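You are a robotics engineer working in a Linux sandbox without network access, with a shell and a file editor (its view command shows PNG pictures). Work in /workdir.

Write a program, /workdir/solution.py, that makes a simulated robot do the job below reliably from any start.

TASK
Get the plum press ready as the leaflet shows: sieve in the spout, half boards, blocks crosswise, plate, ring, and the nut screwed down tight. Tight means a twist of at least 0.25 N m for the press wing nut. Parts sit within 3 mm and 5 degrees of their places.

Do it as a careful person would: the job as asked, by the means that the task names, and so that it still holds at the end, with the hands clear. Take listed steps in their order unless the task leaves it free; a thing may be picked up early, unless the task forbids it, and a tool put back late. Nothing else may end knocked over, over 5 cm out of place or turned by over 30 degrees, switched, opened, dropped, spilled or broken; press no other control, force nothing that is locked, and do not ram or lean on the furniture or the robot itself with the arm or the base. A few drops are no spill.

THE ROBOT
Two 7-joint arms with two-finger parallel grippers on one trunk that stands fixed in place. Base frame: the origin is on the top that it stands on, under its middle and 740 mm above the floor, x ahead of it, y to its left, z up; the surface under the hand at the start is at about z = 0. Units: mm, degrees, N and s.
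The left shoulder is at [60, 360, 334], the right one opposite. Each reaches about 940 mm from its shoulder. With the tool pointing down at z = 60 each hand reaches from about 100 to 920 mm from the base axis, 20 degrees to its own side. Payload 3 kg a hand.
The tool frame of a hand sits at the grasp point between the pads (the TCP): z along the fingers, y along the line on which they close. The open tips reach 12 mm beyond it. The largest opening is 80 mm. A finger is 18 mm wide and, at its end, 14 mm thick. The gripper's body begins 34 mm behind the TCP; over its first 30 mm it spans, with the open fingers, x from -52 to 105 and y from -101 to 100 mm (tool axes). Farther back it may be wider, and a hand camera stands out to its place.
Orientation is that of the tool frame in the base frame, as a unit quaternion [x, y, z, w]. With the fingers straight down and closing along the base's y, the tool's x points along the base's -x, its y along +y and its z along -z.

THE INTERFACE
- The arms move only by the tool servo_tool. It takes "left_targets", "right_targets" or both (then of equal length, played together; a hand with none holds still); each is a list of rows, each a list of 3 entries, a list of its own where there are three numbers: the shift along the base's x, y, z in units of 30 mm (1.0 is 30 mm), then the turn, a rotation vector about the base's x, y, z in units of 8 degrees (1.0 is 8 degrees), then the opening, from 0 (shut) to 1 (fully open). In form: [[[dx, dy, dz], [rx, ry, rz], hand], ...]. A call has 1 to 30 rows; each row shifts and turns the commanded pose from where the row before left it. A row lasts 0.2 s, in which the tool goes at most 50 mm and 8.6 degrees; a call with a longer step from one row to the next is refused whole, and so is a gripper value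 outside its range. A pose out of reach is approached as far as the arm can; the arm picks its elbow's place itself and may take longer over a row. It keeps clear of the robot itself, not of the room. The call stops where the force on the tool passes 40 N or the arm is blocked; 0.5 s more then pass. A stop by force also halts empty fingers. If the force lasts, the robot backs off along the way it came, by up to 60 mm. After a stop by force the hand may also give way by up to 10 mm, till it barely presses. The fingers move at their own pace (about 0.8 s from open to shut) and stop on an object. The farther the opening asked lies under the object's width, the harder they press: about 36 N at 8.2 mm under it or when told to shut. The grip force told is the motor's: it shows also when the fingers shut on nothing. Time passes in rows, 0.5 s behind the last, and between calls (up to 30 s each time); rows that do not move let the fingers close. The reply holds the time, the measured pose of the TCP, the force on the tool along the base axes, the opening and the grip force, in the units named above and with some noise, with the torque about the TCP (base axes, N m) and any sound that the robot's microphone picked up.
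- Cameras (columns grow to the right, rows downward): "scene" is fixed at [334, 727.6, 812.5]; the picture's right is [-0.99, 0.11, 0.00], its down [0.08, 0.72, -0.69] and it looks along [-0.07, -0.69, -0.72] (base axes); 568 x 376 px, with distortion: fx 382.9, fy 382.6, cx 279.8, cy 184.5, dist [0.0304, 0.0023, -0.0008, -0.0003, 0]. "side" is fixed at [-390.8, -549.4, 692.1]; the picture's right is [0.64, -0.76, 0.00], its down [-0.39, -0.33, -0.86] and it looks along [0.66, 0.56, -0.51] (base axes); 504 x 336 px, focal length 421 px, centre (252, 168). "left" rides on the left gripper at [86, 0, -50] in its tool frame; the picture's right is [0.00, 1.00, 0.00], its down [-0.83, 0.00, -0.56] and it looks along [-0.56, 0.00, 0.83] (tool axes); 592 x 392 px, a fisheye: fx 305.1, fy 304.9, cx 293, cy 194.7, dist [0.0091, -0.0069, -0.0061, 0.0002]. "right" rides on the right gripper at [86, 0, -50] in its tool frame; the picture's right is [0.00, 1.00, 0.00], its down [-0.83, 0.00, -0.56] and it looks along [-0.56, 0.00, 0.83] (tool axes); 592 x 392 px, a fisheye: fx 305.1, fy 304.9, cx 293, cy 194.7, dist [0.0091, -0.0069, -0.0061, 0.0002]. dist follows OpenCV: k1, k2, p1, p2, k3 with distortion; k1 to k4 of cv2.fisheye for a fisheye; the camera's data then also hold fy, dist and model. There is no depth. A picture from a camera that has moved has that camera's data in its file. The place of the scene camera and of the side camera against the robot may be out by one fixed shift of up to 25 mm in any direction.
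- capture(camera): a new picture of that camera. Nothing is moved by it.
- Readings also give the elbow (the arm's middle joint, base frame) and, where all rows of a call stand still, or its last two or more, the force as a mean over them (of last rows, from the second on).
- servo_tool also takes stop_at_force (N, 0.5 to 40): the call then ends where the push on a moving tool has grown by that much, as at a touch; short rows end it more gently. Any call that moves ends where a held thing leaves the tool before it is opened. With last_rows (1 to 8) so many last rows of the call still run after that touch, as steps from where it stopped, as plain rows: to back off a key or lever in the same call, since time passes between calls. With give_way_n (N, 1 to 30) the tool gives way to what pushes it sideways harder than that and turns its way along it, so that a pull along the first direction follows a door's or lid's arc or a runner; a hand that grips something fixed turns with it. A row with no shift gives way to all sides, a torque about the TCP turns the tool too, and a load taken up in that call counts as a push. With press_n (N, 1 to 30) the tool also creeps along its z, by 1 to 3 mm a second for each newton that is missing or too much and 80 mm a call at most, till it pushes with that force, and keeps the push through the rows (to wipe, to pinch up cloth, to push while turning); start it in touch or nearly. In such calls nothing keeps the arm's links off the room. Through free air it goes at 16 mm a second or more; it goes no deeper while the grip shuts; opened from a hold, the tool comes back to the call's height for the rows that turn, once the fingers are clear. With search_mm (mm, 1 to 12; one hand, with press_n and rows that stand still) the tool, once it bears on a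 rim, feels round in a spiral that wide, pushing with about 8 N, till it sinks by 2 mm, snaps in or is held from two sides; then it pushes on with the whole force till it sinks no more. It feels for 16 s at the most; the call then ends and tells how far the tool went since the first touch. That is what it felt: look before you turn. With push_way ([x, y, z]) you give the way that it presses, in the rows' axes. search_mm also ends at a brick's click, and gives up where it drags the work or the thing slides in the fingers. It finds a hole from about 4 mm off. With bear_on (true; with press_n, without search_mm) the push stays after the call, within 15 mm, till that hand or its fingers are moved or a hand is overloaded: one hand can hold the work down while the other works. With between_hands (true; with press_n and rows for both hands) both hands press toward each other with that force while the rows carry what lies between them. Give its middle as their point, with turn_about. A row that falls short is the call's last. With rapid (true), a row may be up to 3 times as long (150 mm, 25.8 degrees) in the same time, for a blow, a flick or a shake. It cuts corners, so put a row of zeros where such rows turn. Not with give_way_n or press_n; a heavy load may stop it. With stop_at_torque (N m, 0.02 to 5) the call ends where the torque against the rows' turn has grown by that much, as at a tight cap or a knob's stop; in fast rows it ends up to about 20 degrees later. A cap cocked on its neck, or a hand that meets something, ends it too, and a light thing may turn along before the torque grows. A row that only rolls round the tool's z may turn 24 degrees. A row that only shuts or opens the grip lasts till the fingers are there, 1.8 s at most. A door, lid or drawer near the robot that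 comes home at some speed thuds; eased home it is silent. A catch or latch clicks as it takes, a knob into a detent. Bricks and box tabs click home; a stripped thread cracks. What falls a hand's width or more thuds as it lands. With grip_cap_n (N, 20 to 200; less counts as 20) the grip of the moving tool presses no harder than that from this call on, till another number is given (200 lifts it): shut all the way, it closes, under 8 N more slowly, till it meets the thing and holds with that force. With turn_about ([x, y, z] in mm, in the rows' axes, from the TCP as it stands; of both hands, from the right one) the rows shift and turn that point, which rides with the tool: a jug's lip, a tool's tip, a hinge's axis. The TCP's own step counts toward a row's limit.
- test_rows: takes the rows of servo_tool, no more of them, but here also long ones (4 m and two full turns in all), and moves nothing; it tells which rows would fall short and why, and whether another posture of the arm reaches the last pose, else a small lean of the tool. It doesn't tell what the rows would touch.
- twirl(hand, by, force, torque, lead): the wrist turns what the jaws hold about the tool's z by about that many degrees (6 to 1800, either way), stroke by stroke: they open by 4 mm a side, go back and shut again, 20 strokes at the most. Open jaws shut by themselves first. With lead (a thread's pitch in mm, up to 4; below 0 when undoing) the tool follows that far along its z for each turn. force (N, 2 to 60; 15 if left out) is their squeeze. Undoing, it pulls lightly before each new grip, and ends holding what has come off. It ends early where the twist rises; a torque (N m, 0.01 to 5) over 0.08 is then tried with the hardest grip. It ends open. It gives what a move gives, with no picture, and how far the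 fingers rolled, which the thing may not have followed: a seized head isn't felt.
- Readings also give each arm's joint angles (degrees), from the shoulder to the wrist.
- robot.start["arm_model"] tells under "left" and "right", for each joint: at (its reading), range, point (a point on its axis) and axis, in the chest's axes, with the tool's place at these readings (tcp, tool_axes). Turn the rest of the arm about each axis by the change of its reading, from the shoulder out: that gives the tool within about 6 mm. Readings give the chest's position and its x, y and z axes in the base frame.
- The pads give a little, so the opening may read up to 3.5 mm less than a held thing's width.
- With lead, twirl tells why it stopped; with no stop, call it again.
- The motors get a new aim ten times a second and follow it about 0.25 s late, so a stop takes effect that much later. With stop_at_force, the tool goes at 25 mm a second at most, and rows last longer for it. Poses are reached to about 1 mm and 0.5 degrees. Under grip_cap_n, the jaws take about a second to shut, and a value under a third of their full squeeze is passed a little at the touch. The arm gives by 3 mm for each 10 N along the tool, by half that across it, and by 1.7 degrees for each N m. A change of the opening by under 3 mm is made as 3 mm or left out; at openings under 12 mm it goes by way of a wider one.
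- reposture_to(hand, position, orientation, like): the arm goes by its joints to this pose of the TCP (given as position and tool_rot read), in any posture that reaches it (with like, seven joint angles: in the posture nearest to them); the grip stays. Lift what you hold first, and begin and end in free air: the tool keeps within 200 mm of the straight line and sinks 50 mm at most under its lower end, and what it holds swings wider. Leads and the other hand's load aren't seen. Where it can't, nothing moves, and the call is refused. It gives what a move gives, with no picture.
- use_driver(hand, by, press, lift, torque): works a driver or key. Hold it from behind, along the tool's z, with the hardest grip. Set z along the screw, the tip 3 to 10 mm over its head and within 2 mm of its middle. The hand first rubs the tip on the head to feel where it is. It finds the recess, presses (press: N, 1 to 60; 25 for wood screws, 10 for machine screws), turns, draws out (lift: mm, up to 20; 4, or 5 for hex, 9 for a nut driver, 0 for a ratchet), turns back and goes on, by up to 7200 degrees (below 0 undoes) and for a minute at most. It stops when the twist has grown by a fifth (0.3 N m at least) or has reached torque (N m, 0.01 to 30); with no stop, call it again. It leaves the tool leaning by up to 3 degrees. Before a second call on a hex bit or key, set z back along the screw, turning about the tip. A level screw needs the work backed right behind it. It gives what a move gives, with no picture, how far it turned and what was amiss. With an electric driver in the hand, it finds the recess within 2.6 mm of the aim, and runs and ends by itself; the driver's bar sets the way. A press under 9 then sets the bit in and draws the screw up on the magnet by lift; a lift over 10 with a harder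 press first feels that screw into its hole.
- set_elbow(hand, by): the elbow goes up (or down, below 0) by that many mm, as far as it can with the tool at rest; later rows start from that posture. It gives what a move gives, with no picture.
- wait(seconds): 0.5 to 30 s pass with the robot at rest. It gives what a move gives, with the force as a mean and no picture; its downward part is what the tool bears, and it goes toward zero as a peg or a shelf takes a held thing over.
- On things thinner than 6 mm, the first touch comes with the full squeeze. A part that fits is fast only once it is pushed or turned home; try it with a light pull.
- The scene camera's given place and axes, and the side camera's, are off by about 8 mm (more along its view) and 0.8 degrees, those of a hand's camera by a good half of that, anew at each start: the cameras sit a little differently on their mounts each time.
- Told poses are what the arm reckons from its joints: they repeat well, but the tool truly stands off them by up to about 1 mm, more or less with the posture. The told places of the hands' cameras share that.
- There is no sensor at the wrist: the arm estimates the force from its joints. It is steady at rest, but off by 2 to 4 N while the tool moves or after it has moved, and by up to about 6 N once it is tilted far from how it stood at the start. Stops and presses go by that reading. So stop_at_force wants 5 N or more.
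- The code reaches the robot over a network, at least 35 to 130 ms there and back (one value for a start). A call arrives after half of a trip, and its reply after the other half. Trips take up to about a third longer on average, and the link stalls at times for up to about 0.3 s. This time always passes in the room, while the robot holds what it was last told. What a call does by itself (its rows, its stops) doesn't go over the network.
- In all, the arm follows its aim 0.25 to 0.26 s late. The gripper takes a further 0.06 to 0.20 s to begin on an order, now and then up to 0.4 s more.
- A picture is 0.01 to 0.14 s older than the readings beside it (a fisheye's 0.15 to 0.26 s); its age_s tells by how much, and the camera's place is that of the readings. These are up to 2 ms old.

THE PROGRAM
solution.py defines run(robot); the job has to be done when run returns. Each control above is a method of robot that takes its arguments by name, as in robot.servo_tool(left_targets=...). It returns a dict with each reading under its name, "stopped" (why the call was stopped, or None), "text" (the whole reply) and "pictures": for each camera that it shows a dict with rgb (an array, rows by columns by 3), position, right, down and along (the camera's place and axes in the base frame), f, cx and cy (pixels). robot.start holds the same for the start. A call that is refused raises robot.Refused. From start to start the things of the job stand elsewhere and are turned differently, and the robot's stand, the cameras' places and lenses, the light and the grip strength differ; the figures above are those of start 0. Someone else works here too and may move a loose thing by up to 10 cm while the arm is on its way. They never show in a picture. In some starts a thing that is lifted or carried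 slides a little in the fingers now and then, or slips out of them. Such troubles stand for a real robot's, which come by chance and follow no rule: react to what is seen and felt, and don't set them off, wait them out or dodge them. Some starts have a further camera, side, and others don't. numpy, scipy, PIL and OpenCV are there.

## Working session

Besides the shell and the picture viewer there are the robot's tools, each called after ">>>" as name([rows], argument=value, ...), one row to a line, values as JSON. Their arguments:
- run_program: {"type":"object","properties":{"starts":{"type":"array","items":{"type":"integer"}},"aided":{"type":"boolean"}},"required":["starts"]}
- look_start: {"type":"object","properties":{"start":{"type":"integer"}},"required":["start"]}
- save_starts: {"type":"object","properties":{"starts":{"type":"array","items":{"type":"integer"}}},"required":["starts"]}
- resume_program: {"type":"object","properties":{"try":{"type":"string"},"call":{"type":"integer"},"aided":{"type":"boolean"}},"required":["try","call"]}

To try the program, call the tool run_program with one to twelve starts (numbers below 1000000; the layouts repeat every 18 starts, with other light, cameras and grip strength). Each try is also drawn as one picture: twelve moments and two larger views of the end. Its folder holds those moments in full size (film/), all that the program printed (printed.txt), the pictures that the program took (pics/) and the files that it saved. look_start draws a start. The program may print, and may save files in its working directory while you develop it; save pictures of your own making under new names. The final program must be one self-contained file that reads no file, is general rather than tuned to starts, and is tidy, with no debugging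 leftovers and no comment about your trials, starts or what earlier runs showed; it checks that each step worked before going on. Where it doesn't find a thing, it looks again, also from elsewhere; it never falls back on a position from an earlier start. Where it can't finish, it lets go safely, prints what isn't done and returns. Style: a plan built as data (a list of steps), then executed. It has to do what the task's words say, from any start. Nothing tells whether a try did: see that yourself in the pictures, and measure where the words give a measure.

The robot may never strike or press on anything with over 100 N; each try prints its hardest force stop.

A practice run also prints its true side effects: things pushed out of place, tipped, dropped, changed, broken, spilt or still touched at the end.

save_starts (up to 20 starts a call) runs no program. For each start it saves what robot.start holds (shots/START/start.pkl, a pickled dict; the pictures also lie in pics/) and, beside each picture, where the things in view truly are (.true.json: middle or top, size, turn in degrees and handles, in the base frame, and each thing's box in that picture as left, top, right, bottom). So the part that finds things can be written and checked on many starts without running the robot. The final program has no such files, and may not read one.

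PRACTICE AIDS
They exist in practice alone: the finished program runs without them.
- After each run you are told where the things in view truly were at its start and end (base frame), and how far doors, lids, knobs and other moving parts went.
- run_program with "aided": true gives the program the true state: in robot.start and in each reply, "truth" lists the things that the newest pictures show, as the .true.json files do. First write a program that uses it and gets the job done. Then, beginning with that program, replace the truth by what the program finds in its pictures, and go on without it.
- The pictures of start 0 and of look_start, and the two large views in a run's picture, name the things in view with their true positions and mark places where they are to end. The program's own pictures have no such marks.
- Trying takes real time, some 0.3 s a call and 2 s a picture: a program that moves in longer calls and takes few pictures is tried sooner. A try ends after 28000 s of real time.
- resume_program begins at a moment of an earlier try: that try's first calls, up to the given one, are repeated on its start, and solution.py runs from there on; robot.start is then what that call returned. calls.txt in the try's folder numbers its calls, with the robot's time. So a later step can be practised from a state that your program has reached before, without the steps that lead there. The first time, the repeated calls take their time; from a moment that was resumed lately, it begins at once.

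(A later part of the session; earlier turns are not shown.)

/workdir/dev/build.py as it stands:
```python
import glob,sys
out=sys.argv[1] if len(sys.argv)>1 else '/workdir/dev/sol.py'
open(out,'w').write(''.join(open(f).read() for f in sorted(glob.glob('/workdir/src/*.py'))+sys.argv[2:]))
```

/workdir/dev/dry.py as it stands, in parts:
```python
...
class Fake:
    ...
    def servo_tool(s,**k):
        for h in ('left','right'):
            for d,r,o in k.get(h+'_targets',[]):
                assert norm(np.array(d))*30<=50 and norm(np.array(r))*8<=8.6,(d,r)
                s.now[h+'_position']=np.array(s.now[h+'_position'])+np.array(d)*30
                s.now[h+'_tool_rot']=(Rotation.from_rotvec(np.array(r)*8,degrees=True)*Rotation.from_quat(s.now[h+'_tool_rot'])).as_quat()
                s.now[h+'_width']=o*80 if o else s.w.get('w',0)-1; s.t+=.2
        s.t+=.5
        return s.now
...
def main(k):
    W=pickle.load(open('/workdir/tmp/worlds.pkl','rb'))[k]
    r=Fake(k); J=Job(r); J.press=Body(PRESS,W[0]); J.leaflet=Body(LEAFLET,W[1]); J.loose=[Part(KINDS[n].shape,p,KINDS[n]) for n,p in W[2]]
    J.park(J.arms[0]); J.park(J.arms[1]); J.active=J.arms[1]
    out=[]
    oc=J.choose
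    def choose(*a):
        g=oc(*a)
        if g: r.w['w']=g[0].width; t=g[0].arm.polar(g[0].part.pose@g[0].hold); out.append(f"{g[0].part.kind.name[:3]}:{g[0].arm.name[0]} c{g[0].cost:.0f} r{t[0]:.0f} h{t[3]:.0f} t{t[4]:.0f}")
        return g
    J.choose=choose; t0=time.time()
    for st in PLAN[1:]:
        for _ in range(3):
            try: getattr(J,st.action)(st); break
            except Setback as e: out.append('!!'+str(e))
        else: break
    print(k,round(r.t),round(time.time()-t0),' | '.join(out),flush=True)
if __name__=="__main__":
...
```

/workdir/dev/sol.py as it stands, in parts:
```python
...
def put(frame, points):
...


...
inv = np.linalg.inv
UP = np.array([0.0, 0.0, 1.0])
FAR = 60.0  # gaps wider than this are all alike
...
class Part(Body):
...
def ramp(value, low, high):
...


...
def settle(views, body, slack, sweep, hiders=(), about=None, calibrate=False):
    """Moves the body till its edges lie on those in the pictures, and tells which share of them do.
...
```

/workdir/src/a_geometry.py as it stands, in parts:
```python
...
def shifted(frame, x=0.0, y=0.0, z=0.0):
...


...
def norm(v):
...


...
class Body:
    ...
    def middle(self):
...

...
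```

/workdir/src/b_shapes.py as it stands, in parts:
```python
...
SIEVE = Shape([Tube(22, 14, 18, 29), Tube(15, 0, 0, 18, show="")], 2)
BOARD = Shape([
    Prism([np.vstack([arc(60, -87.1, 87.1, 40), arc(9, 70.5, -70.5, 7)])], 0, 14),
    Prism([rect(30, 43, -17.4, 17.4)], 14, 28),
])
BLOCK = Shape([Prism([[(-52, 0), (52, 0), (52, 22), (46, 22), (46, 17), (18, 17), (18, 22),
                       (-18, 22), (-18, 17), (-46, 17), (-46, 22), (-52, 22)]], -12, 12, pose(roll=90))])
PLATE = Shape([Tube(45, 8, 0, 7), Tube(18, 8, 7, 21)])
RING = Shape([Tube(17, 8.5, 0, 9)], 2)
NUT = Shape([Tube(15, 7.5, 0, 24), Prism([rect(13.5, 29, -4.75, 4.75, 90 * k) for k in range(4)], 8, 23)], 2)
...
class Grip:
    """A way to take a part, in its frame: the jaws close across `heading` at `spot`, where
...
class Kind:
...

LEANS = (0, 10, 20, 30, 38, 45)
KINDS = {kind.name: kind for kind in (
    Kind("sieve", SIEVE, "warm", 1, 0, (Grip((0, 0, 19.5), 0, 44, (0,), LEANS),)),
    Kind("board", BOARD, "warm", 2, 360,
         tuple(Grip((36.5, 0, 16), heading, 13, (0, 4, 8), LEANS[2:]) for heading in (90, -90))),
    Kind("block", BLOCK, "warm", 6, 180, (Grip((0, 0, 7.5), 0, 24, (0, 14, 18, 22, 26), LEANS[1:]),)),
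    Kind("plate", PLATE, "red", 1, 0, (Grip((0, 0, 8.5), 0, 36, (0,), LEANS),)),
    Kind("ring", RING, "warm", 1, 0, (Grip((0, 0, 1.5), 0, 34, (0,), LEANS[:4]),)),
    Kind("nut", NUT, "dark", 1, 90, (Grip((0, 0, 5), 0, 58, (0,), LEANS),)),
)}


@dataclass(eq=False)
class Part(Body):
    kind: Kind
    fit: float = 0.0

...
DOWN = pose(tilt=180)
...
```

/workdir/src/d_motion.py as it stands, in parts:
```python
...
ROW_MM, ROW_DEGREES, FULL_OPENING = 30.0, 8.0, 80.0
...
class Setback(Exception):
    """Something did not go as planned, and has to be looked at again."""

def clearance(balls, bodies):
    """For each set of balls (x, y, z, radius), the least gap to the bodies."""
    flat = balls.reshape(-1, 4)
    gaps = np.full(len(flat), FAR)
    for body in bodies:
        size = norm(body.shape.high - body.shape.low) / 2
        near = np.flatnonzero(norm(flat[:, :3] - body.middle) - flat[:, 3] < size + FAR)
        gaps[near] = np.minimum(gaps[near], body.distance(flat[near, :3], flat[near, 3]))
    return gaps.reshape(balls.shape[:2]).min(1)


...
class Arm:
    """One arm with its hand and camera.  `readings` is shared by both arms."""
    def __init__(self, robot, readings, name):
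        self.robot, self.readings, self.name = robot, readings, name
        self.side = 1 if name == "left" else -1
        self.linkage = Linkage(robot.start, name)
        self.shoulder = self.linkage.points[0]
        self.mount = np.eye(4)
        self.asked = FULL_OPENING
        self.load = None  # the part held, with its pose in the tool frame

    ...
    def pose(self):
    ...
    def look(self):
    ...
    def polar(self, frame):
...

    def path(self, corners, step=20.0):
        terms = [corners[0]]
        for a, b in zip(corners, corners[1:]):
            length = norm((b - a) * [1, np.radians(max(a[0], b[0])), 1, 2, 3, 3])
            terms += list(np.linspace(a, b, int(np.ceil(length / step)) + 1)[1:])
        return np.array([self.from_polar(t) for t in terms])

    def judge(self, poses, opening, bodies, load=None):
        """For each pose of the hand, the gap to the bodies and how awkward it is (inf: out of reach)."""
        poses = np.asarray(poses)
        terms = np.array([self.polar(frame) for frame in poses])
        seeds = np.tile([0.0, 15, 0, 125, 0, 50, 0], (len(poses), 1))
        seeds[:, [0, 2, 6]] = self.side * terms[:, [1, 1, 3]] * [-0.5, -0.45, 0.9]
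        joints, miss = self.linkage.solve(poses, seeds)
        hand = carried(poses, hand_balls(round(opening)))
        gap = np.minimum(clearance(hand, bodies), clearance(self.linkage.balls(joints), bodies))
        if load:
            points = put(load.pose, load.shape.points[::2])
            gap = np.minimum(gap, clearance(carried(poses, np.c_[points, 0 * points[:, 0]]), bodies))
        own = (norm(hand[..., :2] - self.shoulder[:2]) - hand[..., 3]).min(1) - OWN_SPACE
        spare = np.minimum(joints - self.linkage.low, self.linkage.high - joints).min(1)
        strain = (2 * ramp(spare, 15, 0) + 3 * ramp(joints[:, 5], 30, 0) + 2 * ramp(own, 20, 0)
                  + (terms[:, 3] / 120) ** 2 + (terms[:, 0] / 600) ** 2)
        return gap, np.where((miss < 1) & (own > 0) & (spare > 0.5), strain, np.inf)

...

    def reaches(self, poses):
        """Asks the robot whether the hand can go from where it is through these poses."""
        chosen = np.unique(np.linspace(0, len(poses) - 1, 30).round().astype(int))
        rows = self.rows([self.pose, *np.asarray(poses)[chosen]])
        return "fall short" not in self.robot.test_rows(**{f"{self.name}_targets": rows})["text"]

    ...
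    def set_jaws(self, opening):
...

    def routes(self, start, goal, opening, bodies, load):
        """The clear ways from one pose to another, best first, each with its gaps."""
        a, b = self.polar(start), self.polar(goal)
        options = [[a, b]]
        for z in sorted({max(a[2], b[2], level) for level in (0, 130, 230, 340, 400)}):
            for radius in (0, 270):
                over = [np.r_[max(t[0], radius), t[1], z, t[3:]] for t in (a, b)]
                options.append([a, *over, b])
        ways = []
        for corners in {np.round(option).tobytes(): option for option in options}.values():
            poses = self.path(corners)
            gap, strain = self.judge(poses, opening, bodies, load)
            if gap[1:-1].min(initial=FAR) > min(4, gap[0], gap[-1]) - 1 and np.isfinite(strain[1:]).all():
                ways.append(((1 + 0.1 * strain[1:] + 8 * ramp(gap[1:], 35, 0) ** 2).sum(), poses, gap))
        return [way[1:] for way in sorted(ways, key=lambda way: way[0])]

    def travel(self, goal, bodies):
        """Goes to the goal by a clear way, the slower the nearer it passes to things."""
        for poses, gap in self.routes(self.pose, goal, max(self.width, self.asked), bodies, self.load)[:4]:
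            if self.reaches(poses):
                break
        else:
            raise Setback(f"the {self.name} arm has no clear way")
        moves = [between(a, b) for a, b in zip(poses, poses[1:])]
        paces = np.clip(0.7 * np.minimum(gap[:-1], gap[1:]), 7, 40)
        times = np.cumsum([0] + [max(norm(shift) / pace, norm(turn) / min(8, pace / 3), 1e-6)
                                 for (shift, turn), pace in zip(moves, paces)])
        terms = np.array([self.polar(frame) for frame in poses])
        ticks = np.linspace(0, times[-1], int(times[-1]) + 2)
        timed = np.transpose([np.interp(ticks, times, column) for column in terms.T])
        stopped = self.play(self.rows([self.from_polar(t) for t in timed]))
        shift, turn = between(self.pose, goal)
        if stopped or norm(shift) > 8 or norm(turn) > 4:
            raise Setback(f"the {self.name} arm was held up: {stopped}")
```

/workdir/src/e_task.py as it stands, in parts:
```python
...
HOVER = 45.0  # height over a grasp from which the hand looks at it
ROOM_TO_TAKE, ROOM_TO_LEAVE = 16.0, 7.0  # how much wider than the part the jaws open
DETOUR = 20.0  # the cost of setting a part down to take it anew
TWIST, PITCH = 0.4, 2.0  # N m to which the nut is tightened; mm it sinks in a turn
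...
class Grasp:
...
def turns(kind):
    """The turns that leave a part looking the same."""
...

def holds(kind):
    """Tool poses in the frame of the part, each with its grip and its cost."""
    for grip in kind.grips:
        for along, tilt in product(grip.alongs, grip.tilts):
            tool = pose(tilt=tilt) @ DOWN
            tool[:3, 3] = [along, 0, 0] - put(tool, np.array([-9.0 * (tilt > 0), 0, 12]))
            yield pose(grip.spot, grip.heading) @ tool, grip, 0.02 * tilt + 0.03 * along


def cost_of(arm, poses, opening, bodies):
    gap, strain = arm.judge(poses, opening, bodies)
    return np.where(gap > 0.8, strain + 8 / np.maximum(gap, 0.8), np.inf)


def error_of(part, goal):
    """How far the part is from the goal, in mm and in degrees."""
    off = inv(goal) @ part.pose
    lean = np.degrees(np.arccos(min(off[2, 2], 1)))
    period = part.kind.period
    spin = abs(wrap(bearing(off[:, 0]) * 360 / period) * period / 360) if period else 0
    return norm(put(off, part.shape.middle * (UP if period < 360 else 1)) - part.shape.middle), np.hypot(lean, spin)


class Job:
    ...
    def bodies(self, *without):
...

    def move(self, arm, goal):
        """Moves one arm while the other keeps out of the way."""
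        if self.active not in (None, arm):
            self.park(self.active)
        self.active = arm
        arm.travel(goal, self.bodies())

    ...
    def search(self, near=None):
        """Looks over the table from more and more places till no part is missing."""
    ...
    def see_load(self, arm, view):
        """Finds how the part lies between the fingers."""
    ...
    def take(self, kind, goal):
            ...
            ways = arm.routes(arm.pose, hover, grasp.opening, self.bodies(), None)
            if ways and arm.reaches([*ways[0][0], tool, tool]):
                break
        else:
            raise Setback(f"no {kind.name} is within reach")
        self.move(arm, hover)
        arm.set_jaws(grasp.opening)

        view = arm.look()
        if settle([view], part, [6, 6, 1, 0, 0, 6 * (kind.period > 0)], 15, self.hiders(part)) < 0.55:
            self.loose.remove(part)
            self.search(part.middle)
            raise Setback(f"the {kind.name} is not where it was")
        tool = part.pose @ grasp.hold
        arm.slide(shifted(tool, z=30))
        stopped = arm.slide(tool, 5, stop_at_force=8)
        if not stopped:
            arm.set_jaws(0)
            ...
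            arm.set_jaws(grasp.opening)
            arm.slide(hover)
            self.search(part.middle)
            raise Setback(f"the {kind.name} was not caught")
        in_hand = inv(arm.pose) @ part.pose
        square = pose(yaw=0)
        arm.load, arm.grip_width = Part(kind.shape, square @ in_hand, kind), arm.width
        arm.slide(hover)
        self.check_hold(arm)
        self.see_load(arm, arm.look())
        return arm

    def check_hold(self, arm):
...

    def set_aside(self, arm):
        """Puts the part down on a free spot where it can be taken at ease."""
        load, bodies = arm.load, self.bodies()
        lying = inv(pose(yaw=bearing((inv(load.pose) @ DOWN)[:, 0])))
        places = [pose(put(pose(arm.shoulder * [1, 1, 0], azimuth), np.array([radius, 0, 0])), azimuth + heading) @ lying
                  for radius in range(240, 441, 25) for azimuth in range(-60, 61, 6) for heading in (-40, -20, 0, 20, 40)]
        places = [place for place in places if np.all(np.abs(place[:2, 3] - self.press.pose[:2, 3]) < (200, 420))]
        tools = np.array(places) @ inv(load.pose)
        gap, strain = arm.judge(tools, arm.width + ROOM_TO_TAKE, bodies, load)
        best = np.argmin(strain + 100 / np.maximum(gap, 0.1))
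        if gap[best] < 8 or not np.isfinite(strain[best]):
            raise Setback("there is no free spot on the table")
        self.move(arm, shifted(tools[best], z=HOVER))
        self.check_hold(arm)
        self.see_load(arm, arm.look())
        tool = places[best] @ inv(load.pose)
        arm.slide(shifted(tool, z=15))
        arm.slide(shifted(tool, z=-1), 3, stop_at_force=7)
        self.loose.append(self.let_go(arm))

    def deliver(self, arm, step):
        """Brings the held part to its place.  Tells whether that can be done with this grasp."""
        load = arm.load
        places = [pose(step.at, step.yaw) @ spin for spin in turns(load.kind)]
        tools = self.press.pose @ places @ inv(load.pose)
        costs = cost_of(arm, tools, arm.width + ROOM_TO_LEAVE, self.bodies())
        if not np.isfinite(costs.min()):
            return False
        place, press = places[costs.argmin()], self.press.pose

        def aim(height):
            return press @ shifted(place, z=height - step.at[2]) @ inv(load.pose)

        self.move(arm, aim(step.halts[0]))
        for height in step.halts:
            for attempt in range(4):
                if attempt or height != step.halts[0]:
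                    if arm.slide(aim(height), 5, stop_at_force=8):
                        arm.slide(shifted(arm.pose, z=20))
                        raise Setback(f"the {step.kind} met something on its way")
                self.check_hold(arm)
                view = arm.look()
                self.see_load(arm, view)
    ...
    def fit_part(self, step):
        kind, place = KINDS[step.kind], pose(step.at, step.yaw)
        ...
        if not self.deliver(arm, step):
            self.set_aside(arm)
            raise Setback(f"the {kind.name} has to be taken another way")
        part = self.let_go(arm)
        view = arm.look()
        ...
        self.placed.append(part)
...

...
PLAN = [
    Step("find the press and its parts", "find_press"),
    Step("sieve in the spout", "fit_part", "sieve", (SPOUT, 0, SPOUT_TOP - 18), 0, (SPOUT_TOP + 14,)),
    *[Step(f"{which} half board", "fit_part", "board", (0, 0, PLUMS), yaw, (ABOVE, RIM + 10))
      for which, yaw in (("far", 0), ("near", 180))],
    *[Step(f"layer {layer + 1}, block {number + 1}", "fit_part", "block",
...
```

```bash
cd /workdir; python - <<'E'
s=open('src/d_motion.py').read()
a=s.index('    def routes'); b=s.index('        moves = [between')
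s=s[:a]+'''    def routes(self, start, goal, opening, bodies, load):
        """The clear ways from one pose to another, best first, each with its gaps.
        Plain arches are tried first, then arches that swerve at both ends."""
        a, b = self.polar(start), self.polar(goal)
        levels = sorted({max(a[2], b[2], level) for level in (0, 130, 230, 340, 400)})

        def arch(first, last, z):
            return [a, first, *[np.r_[end[:2], max(z, end[2]), end[3:]] for end in (first, last)], last, b]

        def swerve(end):
            change = self.dice.normal(size=6) * [45, 7, 30, 20, 8, 0] + [15, 0, 50, -0.15 * end[3], 0, 0]
            return end + change * self.dice.random()

        ways, roomy = [], False
        options = [[a, b]] + [arch(a, b, z) for z in levels]
        for _ in range(5):
            for corners in options:
                poses = self.path(corners)
                gap, strain = self.judge(poses, opening, bodies, load)
                away = np.minimum(norm(poses[:, :3, 3] - start[:3, 3]), norm(poses[:, :3, 3] - goal[:3, 3]))
                least = np.where(away < 130, min(gap[0], gap[-1]) - 1, FAR)
                if np.all(gap > np.minimum(least, 5)) and np.isfinite(strain[1:]).all():
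                    ways.append(((1 + 0.3 * strain[1:] + 8 * ramp(gap[1:], 30, 0) ** 2).sum(), poses, gap))
                    roomy |= np.all(gap > np.minimum(least, 15))
            if roomy:
                break
            options = [arch(swerve(a), swerve(b), self.dice.choice(levels)) for _ in range(12)]
        return [way[1:] for way in sorted(ways, key=lambda way: way[0])]

    def travel(self, goal, bodies):
        """Goes to the goal by a clear way, the slower the nearer it passes to things."""
        for poses, gap in self.routes(self.pose, goal, max(self.width, self.asked), bodies, self.load)[:4]:
            if self.reaches(poses):
                break
        else:
            raise NoWay(f"the {self.name} arm has no clear way")
'''+s[b:]
s=s.replace('''def clearance''','''class NoWay(Setback):
    """A move was not begun, as no clear way was found for it."""


def clearance''')
s=s.replace("        self.load = None","        self.dice = np.random.default_rng(0)\n        self.load = None")
s=s.replace("+ (terms[:, 3] / 120) ** 2 +","+ (terms[:, 3] / 120) ** 2 + 3 * ramp(np.abs(terms[:, 3]), 100, 140) +")
s=s.replace("step=20.0","step=16.0")
open('src/d_motion.py','w').write(s)

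s=open('src/e_task.py').read()
a=s.index('    def choose'); b=s.index('        view = arm.look()\n        if settle([view], part')
s=s[:a]+'''    def grasps(self, parts, goal):
        """Grasps on these parts, best first; those that can also put the part at the goal lead."""
        kind = parts[0].kind
        options, spins = list(holds(kind)), turns(kind)
        width = options[0][1].width
        tools = np.array([spin @ hold for hold, _, _ in options for spin in spins])
        later = {}
        for arm in self.arms:
            placing = cost_of(arm, goal @ tools, width + ROOM_TO_LEAVE, self.bodies(*parts), (0, 30, 70))
            placing = np.minimum(placing.reshape(len(options), -1).min(1), DETOUR)
            later[arm] = np.repeat(placing + [cost for _, _, cost in options], len(spins))
        grasps = []
        for skews in ((0,), (15, -15), (30, -30)):
            for arm, part, skew in product(self.arms, parts, skews):
                opening = min(width + ROOM_TO_TAKE + 0.6 * abs(skew), FULL_OPENING)
                skewed = [pose(tool[:3, 3], skew) @ pose(-tool[:3, 3]) @ tool for tool in tools] if skew else tools
                costs = later[arm] + cost_of(arm, part.pose @ skewed, opening, self.bodies(part), (0, HOVER))
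                costs += 0.5 * (arm is not self.active) + 2 * (arm.side * (part.middle[1] - goal[1, 3]) < 0)
                grasps += [Grasp(arm, part, skewed[i], width, opening, costs[i])
                           for i in np.argsort(costs)[:6] if np.isfinite(costs[i])]
            if grasps:
                break
        return sorted(grasps, key=lambda grasp: grasp.cost)

    def take(self, kind, goal):
        if not any(part.kind is kind for part in self.loose):
            self.search()
        parts = [part for part in self.loose if part.kind is kind]
        for grasp in self.grasps(parts, goal)[:12] if parts else ():
            arm, part = grasp.arm, grasp.part
            hover = shifted(part.pose @ grasp.hold, z=HOVER)
            try:
                self.move(arm, hover, part.pose @ grasp.hold)
                break
            except NoWay:
                continue
        else:
            raise Setback(f"no {kind.name} is within reach")
        arm.set_jaws(grasp.opening)

'''+s[b:]
a=s.index('    def set_aside'); b=s.index('        self.check_hold(arm)\n        self.see_load(arm, arm.look())\n        tool = places')
s=s[:a]+'''    def free_spots(self, arm):
        """A few roomy spots on the table at a handy distance from the arm."""
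        x, y = np.meshgrid(np.arange(-170, 171, 20), np.arange(-420, 421, 20))
        spots = np.c_[x.ravel(), y.ravel(), np.zeros(x.size)] + self.press.pose[:3, 3]
        room = clearance(np.c_[spots + 15 * UP, np.full(x.size, 60)][:, None], self.bodies())
        costs = 100 / np.maximum(room, 0.1) + np.abs(norm((spots - arm.shoulder)[:, :2]) - 380) / 100
        chosen = []
        for i in np.argsort(costs):
            if room[i] > 2 and len(chosen) < 5 and all(norm(spots[i] - spot) > 70 for spot in chosen):
                chosen.append(spots[i])
        return chosen

    def set_aside(self, arm, goal):
        """Puts the part down where it can be taken in a way that suits the goal."""
        load = arm.load
        parts = [Part(load.shape, pose(spot, yaw), load.kind)
                 for spot in self.free_spots(arm) for yaw in range(0, 360, 30)]
        costs = dict(zip(parts, cost_of(arm, [part.pose @ inv(load.pose) for part in parts],
                                        arm.width + ROOM_TO_LEAVE, self.bodies(), (0, HOVER))))
        grasps = self.grasps([part for part in parts if np.isfinite(costs[part])], goal)
        for place in dict.fromkeys(g.part for g in sorted(grasps, key=lambda g: g.cost + costs[g.part])):
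            try:
                self.move(arm, shifted(place.pose @ inv(load.pose), z=HOVER), place.pose @ inv(load.pose))
                break
            except NoWay:
                continue
        else:
            raise Setback("there is no free spot on the table")
'''+s[b:]
s=s.replace("tool = places[best] @ inv","tool = place.pose @ inv").replace("self.set_aside(arm)","self.set_aside(arm, self.press.pose @ place)")
a=s.index('        tools = self.press.pose @ places'); b=s.index('        for height in step.halts')
s=s[:a]+'''        costs = cost_of(arm, self.press.pose @ places @ inv(load.pose), arm.width + ROOM_TO_LEAVE,
                        self.bodies(), (0, 30, 70))
        press = self.press.pose

        def aim(height):
            return press @ shifted(place, z=height - step.at[2]) @ inv(load.pose)

        for place in [places[i] for i in np.argsort(costs)[:5] if np.isfinite(costs[i])]:
            try:
                self.move(arm, aim(step.halts[0]), aim(step.at[2]))
                break
            except NoWay:
                continue
        else:
            return False
'''+s[b:]
a=s.index('def cost_of'); b=s.index('def error_of')
s=s[:a]+'''def cost_of(arm, poses, opening, bodies, heights):
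    """How cramped and awkward it is to come down through the heights to each pose (inf: it can't be done)."""
    poses = np.array(poses)
    costs = np.zeros(len(poses))
    for height in heights:
        live = np.isfinite(costs)
        if live.any():
            gap, strain = arm.judge(shifted(poses[live], z=height), opening, bodies)
            costs[live] += np.where(gap > 0.8, strain + 8 / np.maximum(gap, 0.8), np.inf) / (1 + 2 * (height > 0))
    return costs


'''+s[b:]
s=s.replace('''    def move(self, arm, goal):''','''    def move(self, arm, goal, then=None):''').replace("arm.travel(goal, self.bodies())","arm.travel(goal, self.bodies(), then)")
open('src/e_task.py','w').write(s)
s=open('src/d_motion.py').read()
s=s.replace('''    def travel(self, goal, bodies):
        """Goes to the goal by a clear way, the slower the nearer it passes to things."""''','''    def travel(self, goal, bodies, then=None):
        """Goes to the goal by a clear way, the slower the nearer it passes to things.
        The pose `then` has to be in reach from there."""''').replace("if self.reaches(poses):","if self.reaches(poses, goal if then is None else then):")
s=s.replace('''    def reaches(self, poses):''','''    def reaches(self, poses, last):''').replace("len(poses) - 1, 30)","len(poses) - 1, 29)").replace("*np.asarray(poses)[chosen]]","*poses[chosen], last]")
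open('src/d_motion.py','w').write(s)

s=open('dev/dry.py').read()
a=s.index("    oc=J.choose"); b=s.index("    for st in PLAN")
s=s[:a]+'''    r.w=lambda h:[a for a in J.arms if a.name==h][0]
    osj=Arm.set_jaws
    def sj(arm,o):
        if o==0:
            T=arm.pose; p=min(J.loose,key=lambda p:norm(p.middle-T[:3,3])); r.ww=p.kind.grips[0].width; t=arm.polar(T)
            out.append(f"{p.kind.name[:3]}:{arm.name[0]} r{t[0]:.0f} h{t[3]:.0f} t{t[4]:.0f}")
        if o>0 and arm.asked==0: out[-1]+=f">h{arm.polar(arm.pose)[3]:.0f}"
        osj(arm,o)
    Arm.set_jaws=sj; t0=time.time()
'''+s[b:]
s=s.replace("s.w.get('w',0)-1","s.ww-1").replace("    print(k,round","    Arm.set_jaws=osj\n    print(k,round").replace("'!!'+str(e)","'!!'+str(e).replace(' has to be taken another way','')")
open('dev/dry.py','w').write(s)
E
cat > dev/dryall.sh <<'E'
cd /workdir; python dev/build.py; export OMP_NUM_THREADS=1 OPENBLAS_NUM_THREADS=1; (python dev/dry.py 0 1 2 3 4 5 6 7 8 > tmp/d1.txt 2>&1 & python dev/dry.py 9 10 11 12 13 14 15 16 17 > tmp/d2.txt 2>&1; wait); cat tmp/d1.txt tmp/d2.txt
E
bash dev/dryall.sh
```

```text
0 385 26 sie:r r278 h26 t30>h79 | boa:l r588 h-18 t38>h-37 | boa:l r537 h6 t20>h28 | !!the board | boa:r r385 h-59 t38>h29 | blo:l r335 h22 t20>h56 | blo:l r315 h13 t20>h51 | blo:l r200 h25 t45>h-35 | blo:l r234 h31 t45>h-28 | blo:r r576 h96 t45>h-51 | blo:r r502 h133 t20>h-4 | !!the block | blo:r r355 h-3 t30>h-56 | pla:r r175 h-7 t45>h19 | rin:r r203 h8 t30>h4 | nut:r r503 h-18 t10>h34
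1 386 29 sie:r r628 h-33 t38>h79 | boa:l r379 h-7 t45>h-56 | boa:r r437 h38 t20>h76 | !!the board | boa:r r407 h-103 t45>h26 | blo:l r364 h-19 t20>h38 | blo:l r367 h2 t20>h30 | blo:l r244 h38 t45>h-53 | blo:l r179 h-33 t45>h-47 | blo:l r334 h129 t38>h23 | blo:r r608 h99 t10>h-1 | !!the block | blo:r r398 h13 t30>h-60 | pla:r r194 h7 t45>h15 | rin:r r399 h7 t20>h-0 | nut:l r511 h-56 t45>h36
2 377 25 sie:r r468 h-14 t30>h80 | boa:r r205 h61 t45>h37 | boa:l r587 h-43 t30>h79 | !!the board | boa:l r298 h-100 t45>h-28 | blo:l r390 h14 t20>h57 | blo:l r326 h13 t20>h52 | blo:l r203 h57 t45>h-35 | blo:r r684 h-36 t30>h29 | blo:r r473 h117 t20>h-51 | blo:l r397 h59 t45>h66 | pla:r r186 h6 t45>h19 | rin:r r285 h2 t30>h4 | nut:r r482 h-49 t20>h34
3 351 17 sie:r r422 h-11 t38>h90 | boa:l r634 h-52 t45>h-37 | boa:l r643 h15 t20>h6 | !!the board | boa:r r294 h-80 t45>h39 | blo:l r321 h35 t20>h55 | blo:l r459 h27 t20>h51 | blo:l r348 h48 t38>h-36 | blo:l r248 h34 t38>h-30 | blo:l r187 h28 t45>h55 | blo:r r503 h83 t38>h-47 | pla:r r235 h7 t38>h14 | rin:r r321 h1 t30>h-1 | nut:r r474 h-34 t20>h44
4 344 19 sie:r r468 h13 t30>h83 | boa:l r495 h-56 t38>h-46 | boa:r r412 h-132 t45>h31 | blo:l r388 h21 t20>h48 | blo:l r225 h11 t45>h42 | blo:l r249 h-36 t38>h-44 | blo:l r413 h14 t30>h-38 | blo:l r507 h46 t20>h16 | !!the block | blo:l r331 h16 t30>h47 | blo:l r270 h69 t45>h56 | pla:r r180 h2 t45>h20 | rin:r r373 h7 t20>h5 | nut:r r528 h7 t10>h36
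5 341 14 sie:r r372 h-41 t38>h86 | boa:l r511 h-13 t38>h-41 | boa:r r310 h-121 t45>h35 | blo:l r331 h23 t20>h52 | blo:l r350 h21 t20>h47 | blo:l r207 h11 t45>h-39 | blo:l r430 h47 t30>h-34 | blo:l r259 h32 t20>h52 | blo:r r477 h99 t30>h-51 | pla:r r167 h4 t45>h24 | rin:r r312 h5 t30>h-6 | nut:r r475 h-28 t30>h39
6 337 20 sie:r r334 h-6 t38>h79 | boa:l r399 h-33 t38>h-56 | boa:r r437 h-113 t45>h26 | blo:l r360 h-12 t20>h38 | blo:l r389 h-11 t20>h30 | blo:l r207 h-10 t45>h-53 | blo:l r274 h-59 t45>h-47 | blo:r r768 h92 t45>h119 | blo:l r195 h55 t45>h59 | pla:r r217 h-25 t45>h15 | rin:r r268 h2 t30>h-0 | nut:r r494 h-26 t10>h30
7 388 28 sie:r r435 h2 t38>h79 | boa:l r349 h16 t45>h-56 | boa:l r522 h-57 t20>h17 | !!the board | boa:r r498 h-72 t45>h26 | blo:l r366 h-2 t20>h38 | blo:l r349 h-3 t20>h30 | blo:l r194 h-12 t45>h-54 | blo:r r731 h93 t10>h1 | !!the block | blo:r r462 h1 t45>h26 | blo:l r382 h24 t30>h-108 | blo:r r623 h102 t10>h88 | pla:r r217 h-22 t45>h15 | rin:r r319 h1 t30>h-0 | nut:r r677 h-47 t20>h30
8 343 18 sie:r r492 h-3 t38>h89 | boa:r r201 h38 t38>h46 | boa:r r275 h37 t20>h-82 | !!the board | boa:r r346 h97 t38>h38 | blo:l r393 h17 t20>h55 | blo:l r335 h46 t20>h50 | blo:l r252 h2 t38>h-36 | blo:l r229 h41 t45>h-30 | blo:l r459 h60 t38>h54 | blo:r r450 h82 t30>h-47 | pla:r r175 h7 t45>h13 | rin:r r367 h-18 t20>h-2 | nut:r r445 h-16 t20>h43
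9 346 21 sie:r r322 h-73 t38>h89 | boa:r r176 h-2 t45>h46 | boa:r r266 h-127 t38>h22 | !!the board | boa:r r312 h22 t38>h39 | blo:l r365 h-10 t20>h55 | blo:l r375 h16 t20>h51 | blo:l r235 h42 t45>h-36 | blo:l r226 h46 t45>h-30 | blo:l r405 h51 t45>h54 | blo:r r498 h99 t38>h-47 | pla:r r228 h5 t38>h13 | rin:r r401 h2 t20>h-2 | nut:r r526 h-17 t10>h44
10 338 13 sie:r r410 h-7 t38>h86 | boa:l r534 h-11 t38>h-42 | boa:r r296 h-114 t45>h34 | blo:l r381 h19 t20>h51 | blo:l r385 h20 t20>h46 | blo:l r249 h17 t38>h-40 | blo:l r425 h34 t20>h-34 | blo:l r258 h28 t30>h51 | blo:r r528 h100 t38>h-51 | pla:r r163 h5 t45>h24 | rin:r r335 h-1 t30>h-6 | nut:r r577 h-29 t20>h39
11 58 4 sie:r r314 h-9 t45>h84 | boa:r r399 h-101 t45>h-121 | !!no board is within reach | !!no board is within reach | !!no board is within reach
12 351 17 sie:r r422 h42 t38>h89 | boa:r r166 h53 t45>h46 | boa:r r257 h39 t30>h85 | !!the board | boa:r r358 h-94 t38>h39 | blo:l r207 h14 t45>h55 | blo:l r401 h51 t20>h51 | blo:l r253 h66 t45>h-36 | blo:l r494 h18 t30>h-31 | blo:r r454 h93 t30>h-41 | blo:r r537 h88 t38>h-47 | pla:r r239 h5 t38>h13 | rin:r r417 h-10 t20>h-2 | nut:r r404 h1 t20>h44
13 258 15 sie:r r459 h-3 t38>h90 | boa:l r657 h-3 t38>h-38 | boa:l r609 h-14 t20>h10 | !!the board | boa:r r249 h-89 t45>h39 | blo:l r394 h31 t20>h55 | blo:l r286 h-2 t45>h51 | blo:l r198 h24 t45>h-36 | blo:l r302 h54 t45>h-30 | blo:l r445 h31 t30>h55 | !!no block is within reach | !!no block is within reach | !!no block is within reach
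14 383 33 sie:r r522 h-25 t30>h79 | boa:l r437 h-57 t38>h-56 | boa:r r416 h-130 t45>h26 | blo:l r345 h-34 t20>h38 | blo:l r427 h-7 t20>h30 | blo:l r194 h-17 t45>h-53 | blo:l r456 h45 t30>h-47 | blo:r r734 h84 t10>h8 | !!the block | blo:r r477 h7 t30>h-56 | blo:r r625 h72 t10>h8 | !!the block | blo:r r477 h7 t30>h-60 | pla:r r228 h-4 t38>h15 | rin:r r296 h5 t30>h-0 | nut:r r585 h62 t-0>h30
15 348 16 sie:r r424 h2 t30>h79 | boa:l r529 h-0 t45>h-37 | boa:r r301 h-113 t45>h29 | blo:l r240 h6 t45>h56 | blo:l r353 h59 t45>h51 | blo:r r518 h85 t30>h36 | blo:r r693 h101 t30>h29 | blo:l r332 h22 t30>h56 | blo:r r602 h-55 t45>h-55 | pla:r r151 h1 t45>h19 | rin:r r293 h12 t30>h4 | nut:r r402 h-10 t20>h34
16 387 30 sie:r r358 h-6 t30>h79 | boa:l r587 h-5 t38>h-37 | boa:l r502 h-32 t20>h81 | !!the board | boa:l r337 h-99 t38>h-29 | blo:l r351 h24 t20>h56 | blo:l r404 h30 t20>h52 | blo:l r270 h-14 t38>h-35 | blo:l r179 h57 t45>h-28 | blo:l r233 h81 t30>h-12 | !!the block | blo:l r319 h-11 t30>h56 | blo:l r287 h-106 t20>h52 | pla:r r150 h3 t45>h19 | rin:r r232 h14 t30>h4 | nut:r r413 h-18 t20>h34
17 331 17 sie:r r518 h-11 t38>h89 | boa:r r199 h72 t45>h45 | boa:r r323 h-129 t38>h38 | blo:l r384 h57 t20>h54 | blo:l r286 h13 t45>h50 | blo:l r247 h31 t38>h-37 | blo:l r460 h49 t45>h-31 | blo:l r163 h46 t45>h54 | blo:r r468 h99 t45>h97 | pla:r r217 h18 t45>h13 | rin:r r307 h11 t30>h-2 | nut:r r422 h12 t20>h43
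```

```bash
cd /workdir; python - <<'E'
s=open('src/b_shapes.py').read()
a=s.index('LEANS ='); b=s.index('@dataclass(eq=False)')
s=s[:a]+'''LEANS = (0, 10, 20, 30, 38, 45)
KINDS = {kind.name: kind for kind in (
    Kind("sieve", SIEVE, "warm", 1, 0, (Grip((0, 0, 19.5), 0, 44, (0,), LEANS),)),
    Kind("board", BOARD, "warm", 2, 360, (
        *[Grip((36.5, 0, 16), heading, 13, (0, 4, 8), LEANS[2:]) for heading in (90, -90)],
        *[Grip((36.5, 0, 16), heading, 35, (0,), LEANS) for heading in (0, 180)])),
    Kind("block", BLOCK, "warm", 6, 180, (
        Grip((0, 0, 8), 0, 24, (0, 14, 22.5, 27), LEANS[2:]),
        Grip((0, 0, 8), 0, 24, (42,), (-20, 0, 20, 38, 52)))),
    Kind("plate", PLATE, "red", 1, 0, (Grip((0, 0, 8.5), 0, 36, (0,), LEANS),)),
    Kind("ring", RING, "warm", 1, 0, (Grip((0, 0, 1.5), 0, 34, (0,), LEANS[:4]),)),
    Kind("nut", NUT, "dark", 1, 90, (Grip((0, 0, 5), 0, 58, (0,), LEANS),)),
)}


'''+s[b:]
open('src/b_shapes.py','w').write(s)
s=open('src/e_task.py').read()
a=s.index('def holds'); b=s.index('def cost_of')
s=s[:a]+'''def holds(grip):
    """The tool poses of a grip in the frame of the part, each with its cost."""
    for along, tilt in product(grip.alongs, grip.tilts):
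        tool = pose(tilt=tilt) @ DOWN
        tool[:3, 3] = [along, 0, 0] - put(tool, np.array([-9.0 * np.sign(tilt), 0, 12]))
        yield pose(grip.spot, grip.heading) @ tool, 0.02 * abs(tilt) + (along / 25) ** 2


'''+s[b:]
s=s.replace("def cost_of(arm, poses, opening, bodies, heights):","def cost_of(arm, poses, opening, bodies, heights, least=0.8):").replace("np.where(gap > 0.8, strain + 8 / np.maximum(gap, 0.8), np.inf)","np.where(gap > least, strain + 8 * least / np.maximum(gap, least), np.inf)")
a=s.index('        kind = parts[0].kind'); b=s.index('    def take')
s=s[:a]+'''        kind, grasps = parts[0].kind, []
        for skews in ((0,), (20, -20), (35, -35)):
            for arm, grip in product(self.arms, kind.grips):
                tools, costs = zip(*[(spin @ hold, cost) for hold, cost in holds(grip) for spin in turns(kind)])
                placing = cost_of(arm, goal @ tools, grip.width + ROOM_TO_LEAVE, self.bodies(*parts), (0, 30, 70))
                placing = placing.reshape(-1, len(turns(kind))).min(1).repeat(len(turns(kind)))
                costs = costs + np.minimum(placing, DETOUR) + 0.5 * (arm is not self.active)
                for part, skew in product(parts, skews):
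                    opening = min(grip.width + ROOM_TO_TAKE + 0.7 * abs(skew), FULL_OPENING)
                    skewed = [pose(tool[:3, 3], skew) @ pose(-tool[:3, 3]) @ tool for tool in tools] if skew else tools
                    total = costs + cost_of(arm, part.pose @ skewed, opening, self.bodies(part), (0, HOVER), 4)
                    total += 2 * (arm.side * (part.middle[1] - goal[1, 3]) < 0)
                    grasps += [Grasp(arm, part, skewed[i], grip.width, opening, total[i])
                               for i in np.argsort(total)[:6] if np.isfinite(total[i])]
            if grasps:
                break
        return sorted(grasps, key=lambda grasp: grasp.cost)

'''+s[b:]
s=s.replace("DETOUR = 20.0","DETOUR = 14.0")
open('src/e_task.py','w').write(s)
s=open('dev/dry.py').read()
s=s.replace("r.ww=p.kind.grips[0].width;","r.ww=min((g.width for g in p.kind.grips),key=lambda w:abs(arm.asked-16-w));").replace('''t{t[4]:.0f}")''','''t{t[4]:.0f} o{arm.asked-r.ww-16:.0f}".replace(" o0",""))''')
open('dev/dry.py','w').write(s)
E
bash dev/dryall.sh
```

```text
Traceback (most recent call last):
  File "/workdir/dev/dry.py", line 43, in <module>
    for k in sys.argv[1:]: main(int(k))
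                           ~~~~^^^^^^^^
  File "/workdir/dev/dry.py", line 37, in main
    try: getattr(J,st.action)(st); break
         ~~~~~~~~~~~~~~~~~~~~^^^^
  File "/workdir/dev/sol.py", line 1187, in fit_part
    arm = next((arm for arm in self.arms if arm.load), None) or self.take(kind, self.press.pose @ place)
                                                                ~~~~~~~~~^^^^^^^^^^^^^^^^^^^^^^^^^^^^^^^
  File "/workdir/dev/sol.py", line 1061, in take
    for grasp in self.grasps(parts, goal)[:12] if parts else ():
                 ~~~~~~~~~~~^^^^^^^^^^^^^
  File "/workdir/dev/sol.py", line 1036, in grasps
    options, spins = list(holds(kind)), turns(kind)
                     ~~~~^^^^^^^^^^^^^
  File "/workdir/dev/sol.py", line 825, in holds
    for along, tilt in product(grip.alongs, grip.tilts):
                               ^^^^^^^^^^^
AttributeError: 'Kind' object has no attribute 'alongs'
Traceback (most recent call last):
  File "/workdir/dev/dry.py", line 43, in <module>
    for k in sys.argv[1:]: main(int(k))
                           ~~~~^^^^^^^^
  File "/workdir/dev/dry.py", line 37, in main
    try: getattr(J,st.action)(st); break
         ~~~~~~~~~~~~~~~~~~~~^^^^
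  File "/workdir/dev/sol.py", line 1187, in fit_part
    arm = next((arm for arm in self.arms if arm.load), None) or self.take(kind, self.press.pose @ place)
                                                                ~~~~~~~~~^^^^^^^^^^^^^^^^^^^^^^^^^^^^^^^
  File "/workdir/dev/sol.py", line 1061, in take
    for grasp in self.grasps(parts, goal)[:12] if parts else ():
                 ~~~~~~~~~~~^^^^^^^^^^^^^
  File "/workdir/dev/sol.py", line 1036, in grasps
    options, spins = list(holds(kind)), turns(kind)
                     ~~~~^^^^^^^^^^^^^
  File "/workdir/dev/sol.py", line 825, in holds
    for along, tilt in product(grip.alongs, grip.tilts):
                               ^^^^^^^^^^^
AttributeError: 'Kind' object has no attribute 'alongs'
```

```bash
cd /workdir; grep -n "    def \|^def \|^class " src/e_task.py; wc -l src/*
```

```text
11:class Step:
23:class Grasp:
32:def turns(kind):
37:def holds(grip):
45:def cost_of(arm, poses, opening, bodies, heights, least=0.8):
57:def error_of(part, goal):
66:class Job:
67:    def __init__(self, robot):
75:    def bodies(self, *without):
79:    def hiders(self, *without):
86:    def park(self, arm):
90:    def move(self, arm, goal, then=None):
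97:    def look_at(self, arm, point, distance, yaw=0.0, tilt=34.0):
104:    def find_press(self, step):
131:    def missing(self):
135:    def take_stock(self, view):
144:    def search(self, near=None):
159:    def press_in(self, view):
165:    def see_load(self, arm, view):
181:    def grasps(self, parts, goal):
201:    def take_stock(self, view):
210:    def search(self, near=None):
225:    def press_in(self, view):
231:    def see_load(self, arm, view):
247:    def grasps(self, parts, goal):
271:    def take(self, kind, goal):
311:    def check_hold(self, arm):
319:    def let_go(self, arm):
325:    def free_spots(self, arm):
337:    def set_aside(self, arm, goal):
360:    def deliver(self, arm, step):
368:        def aim(height):
399:    def fit_part(self, step):
414:    def tighten(self, step):
417:    def clear(self, step):
439:def run(robot):
  215 src/a_geometry.py
  113 src/b_shapes.py
  230 src/c_vision.py
  228 src/d_motion.py
  451 src/e_task.py
 1237 total
```

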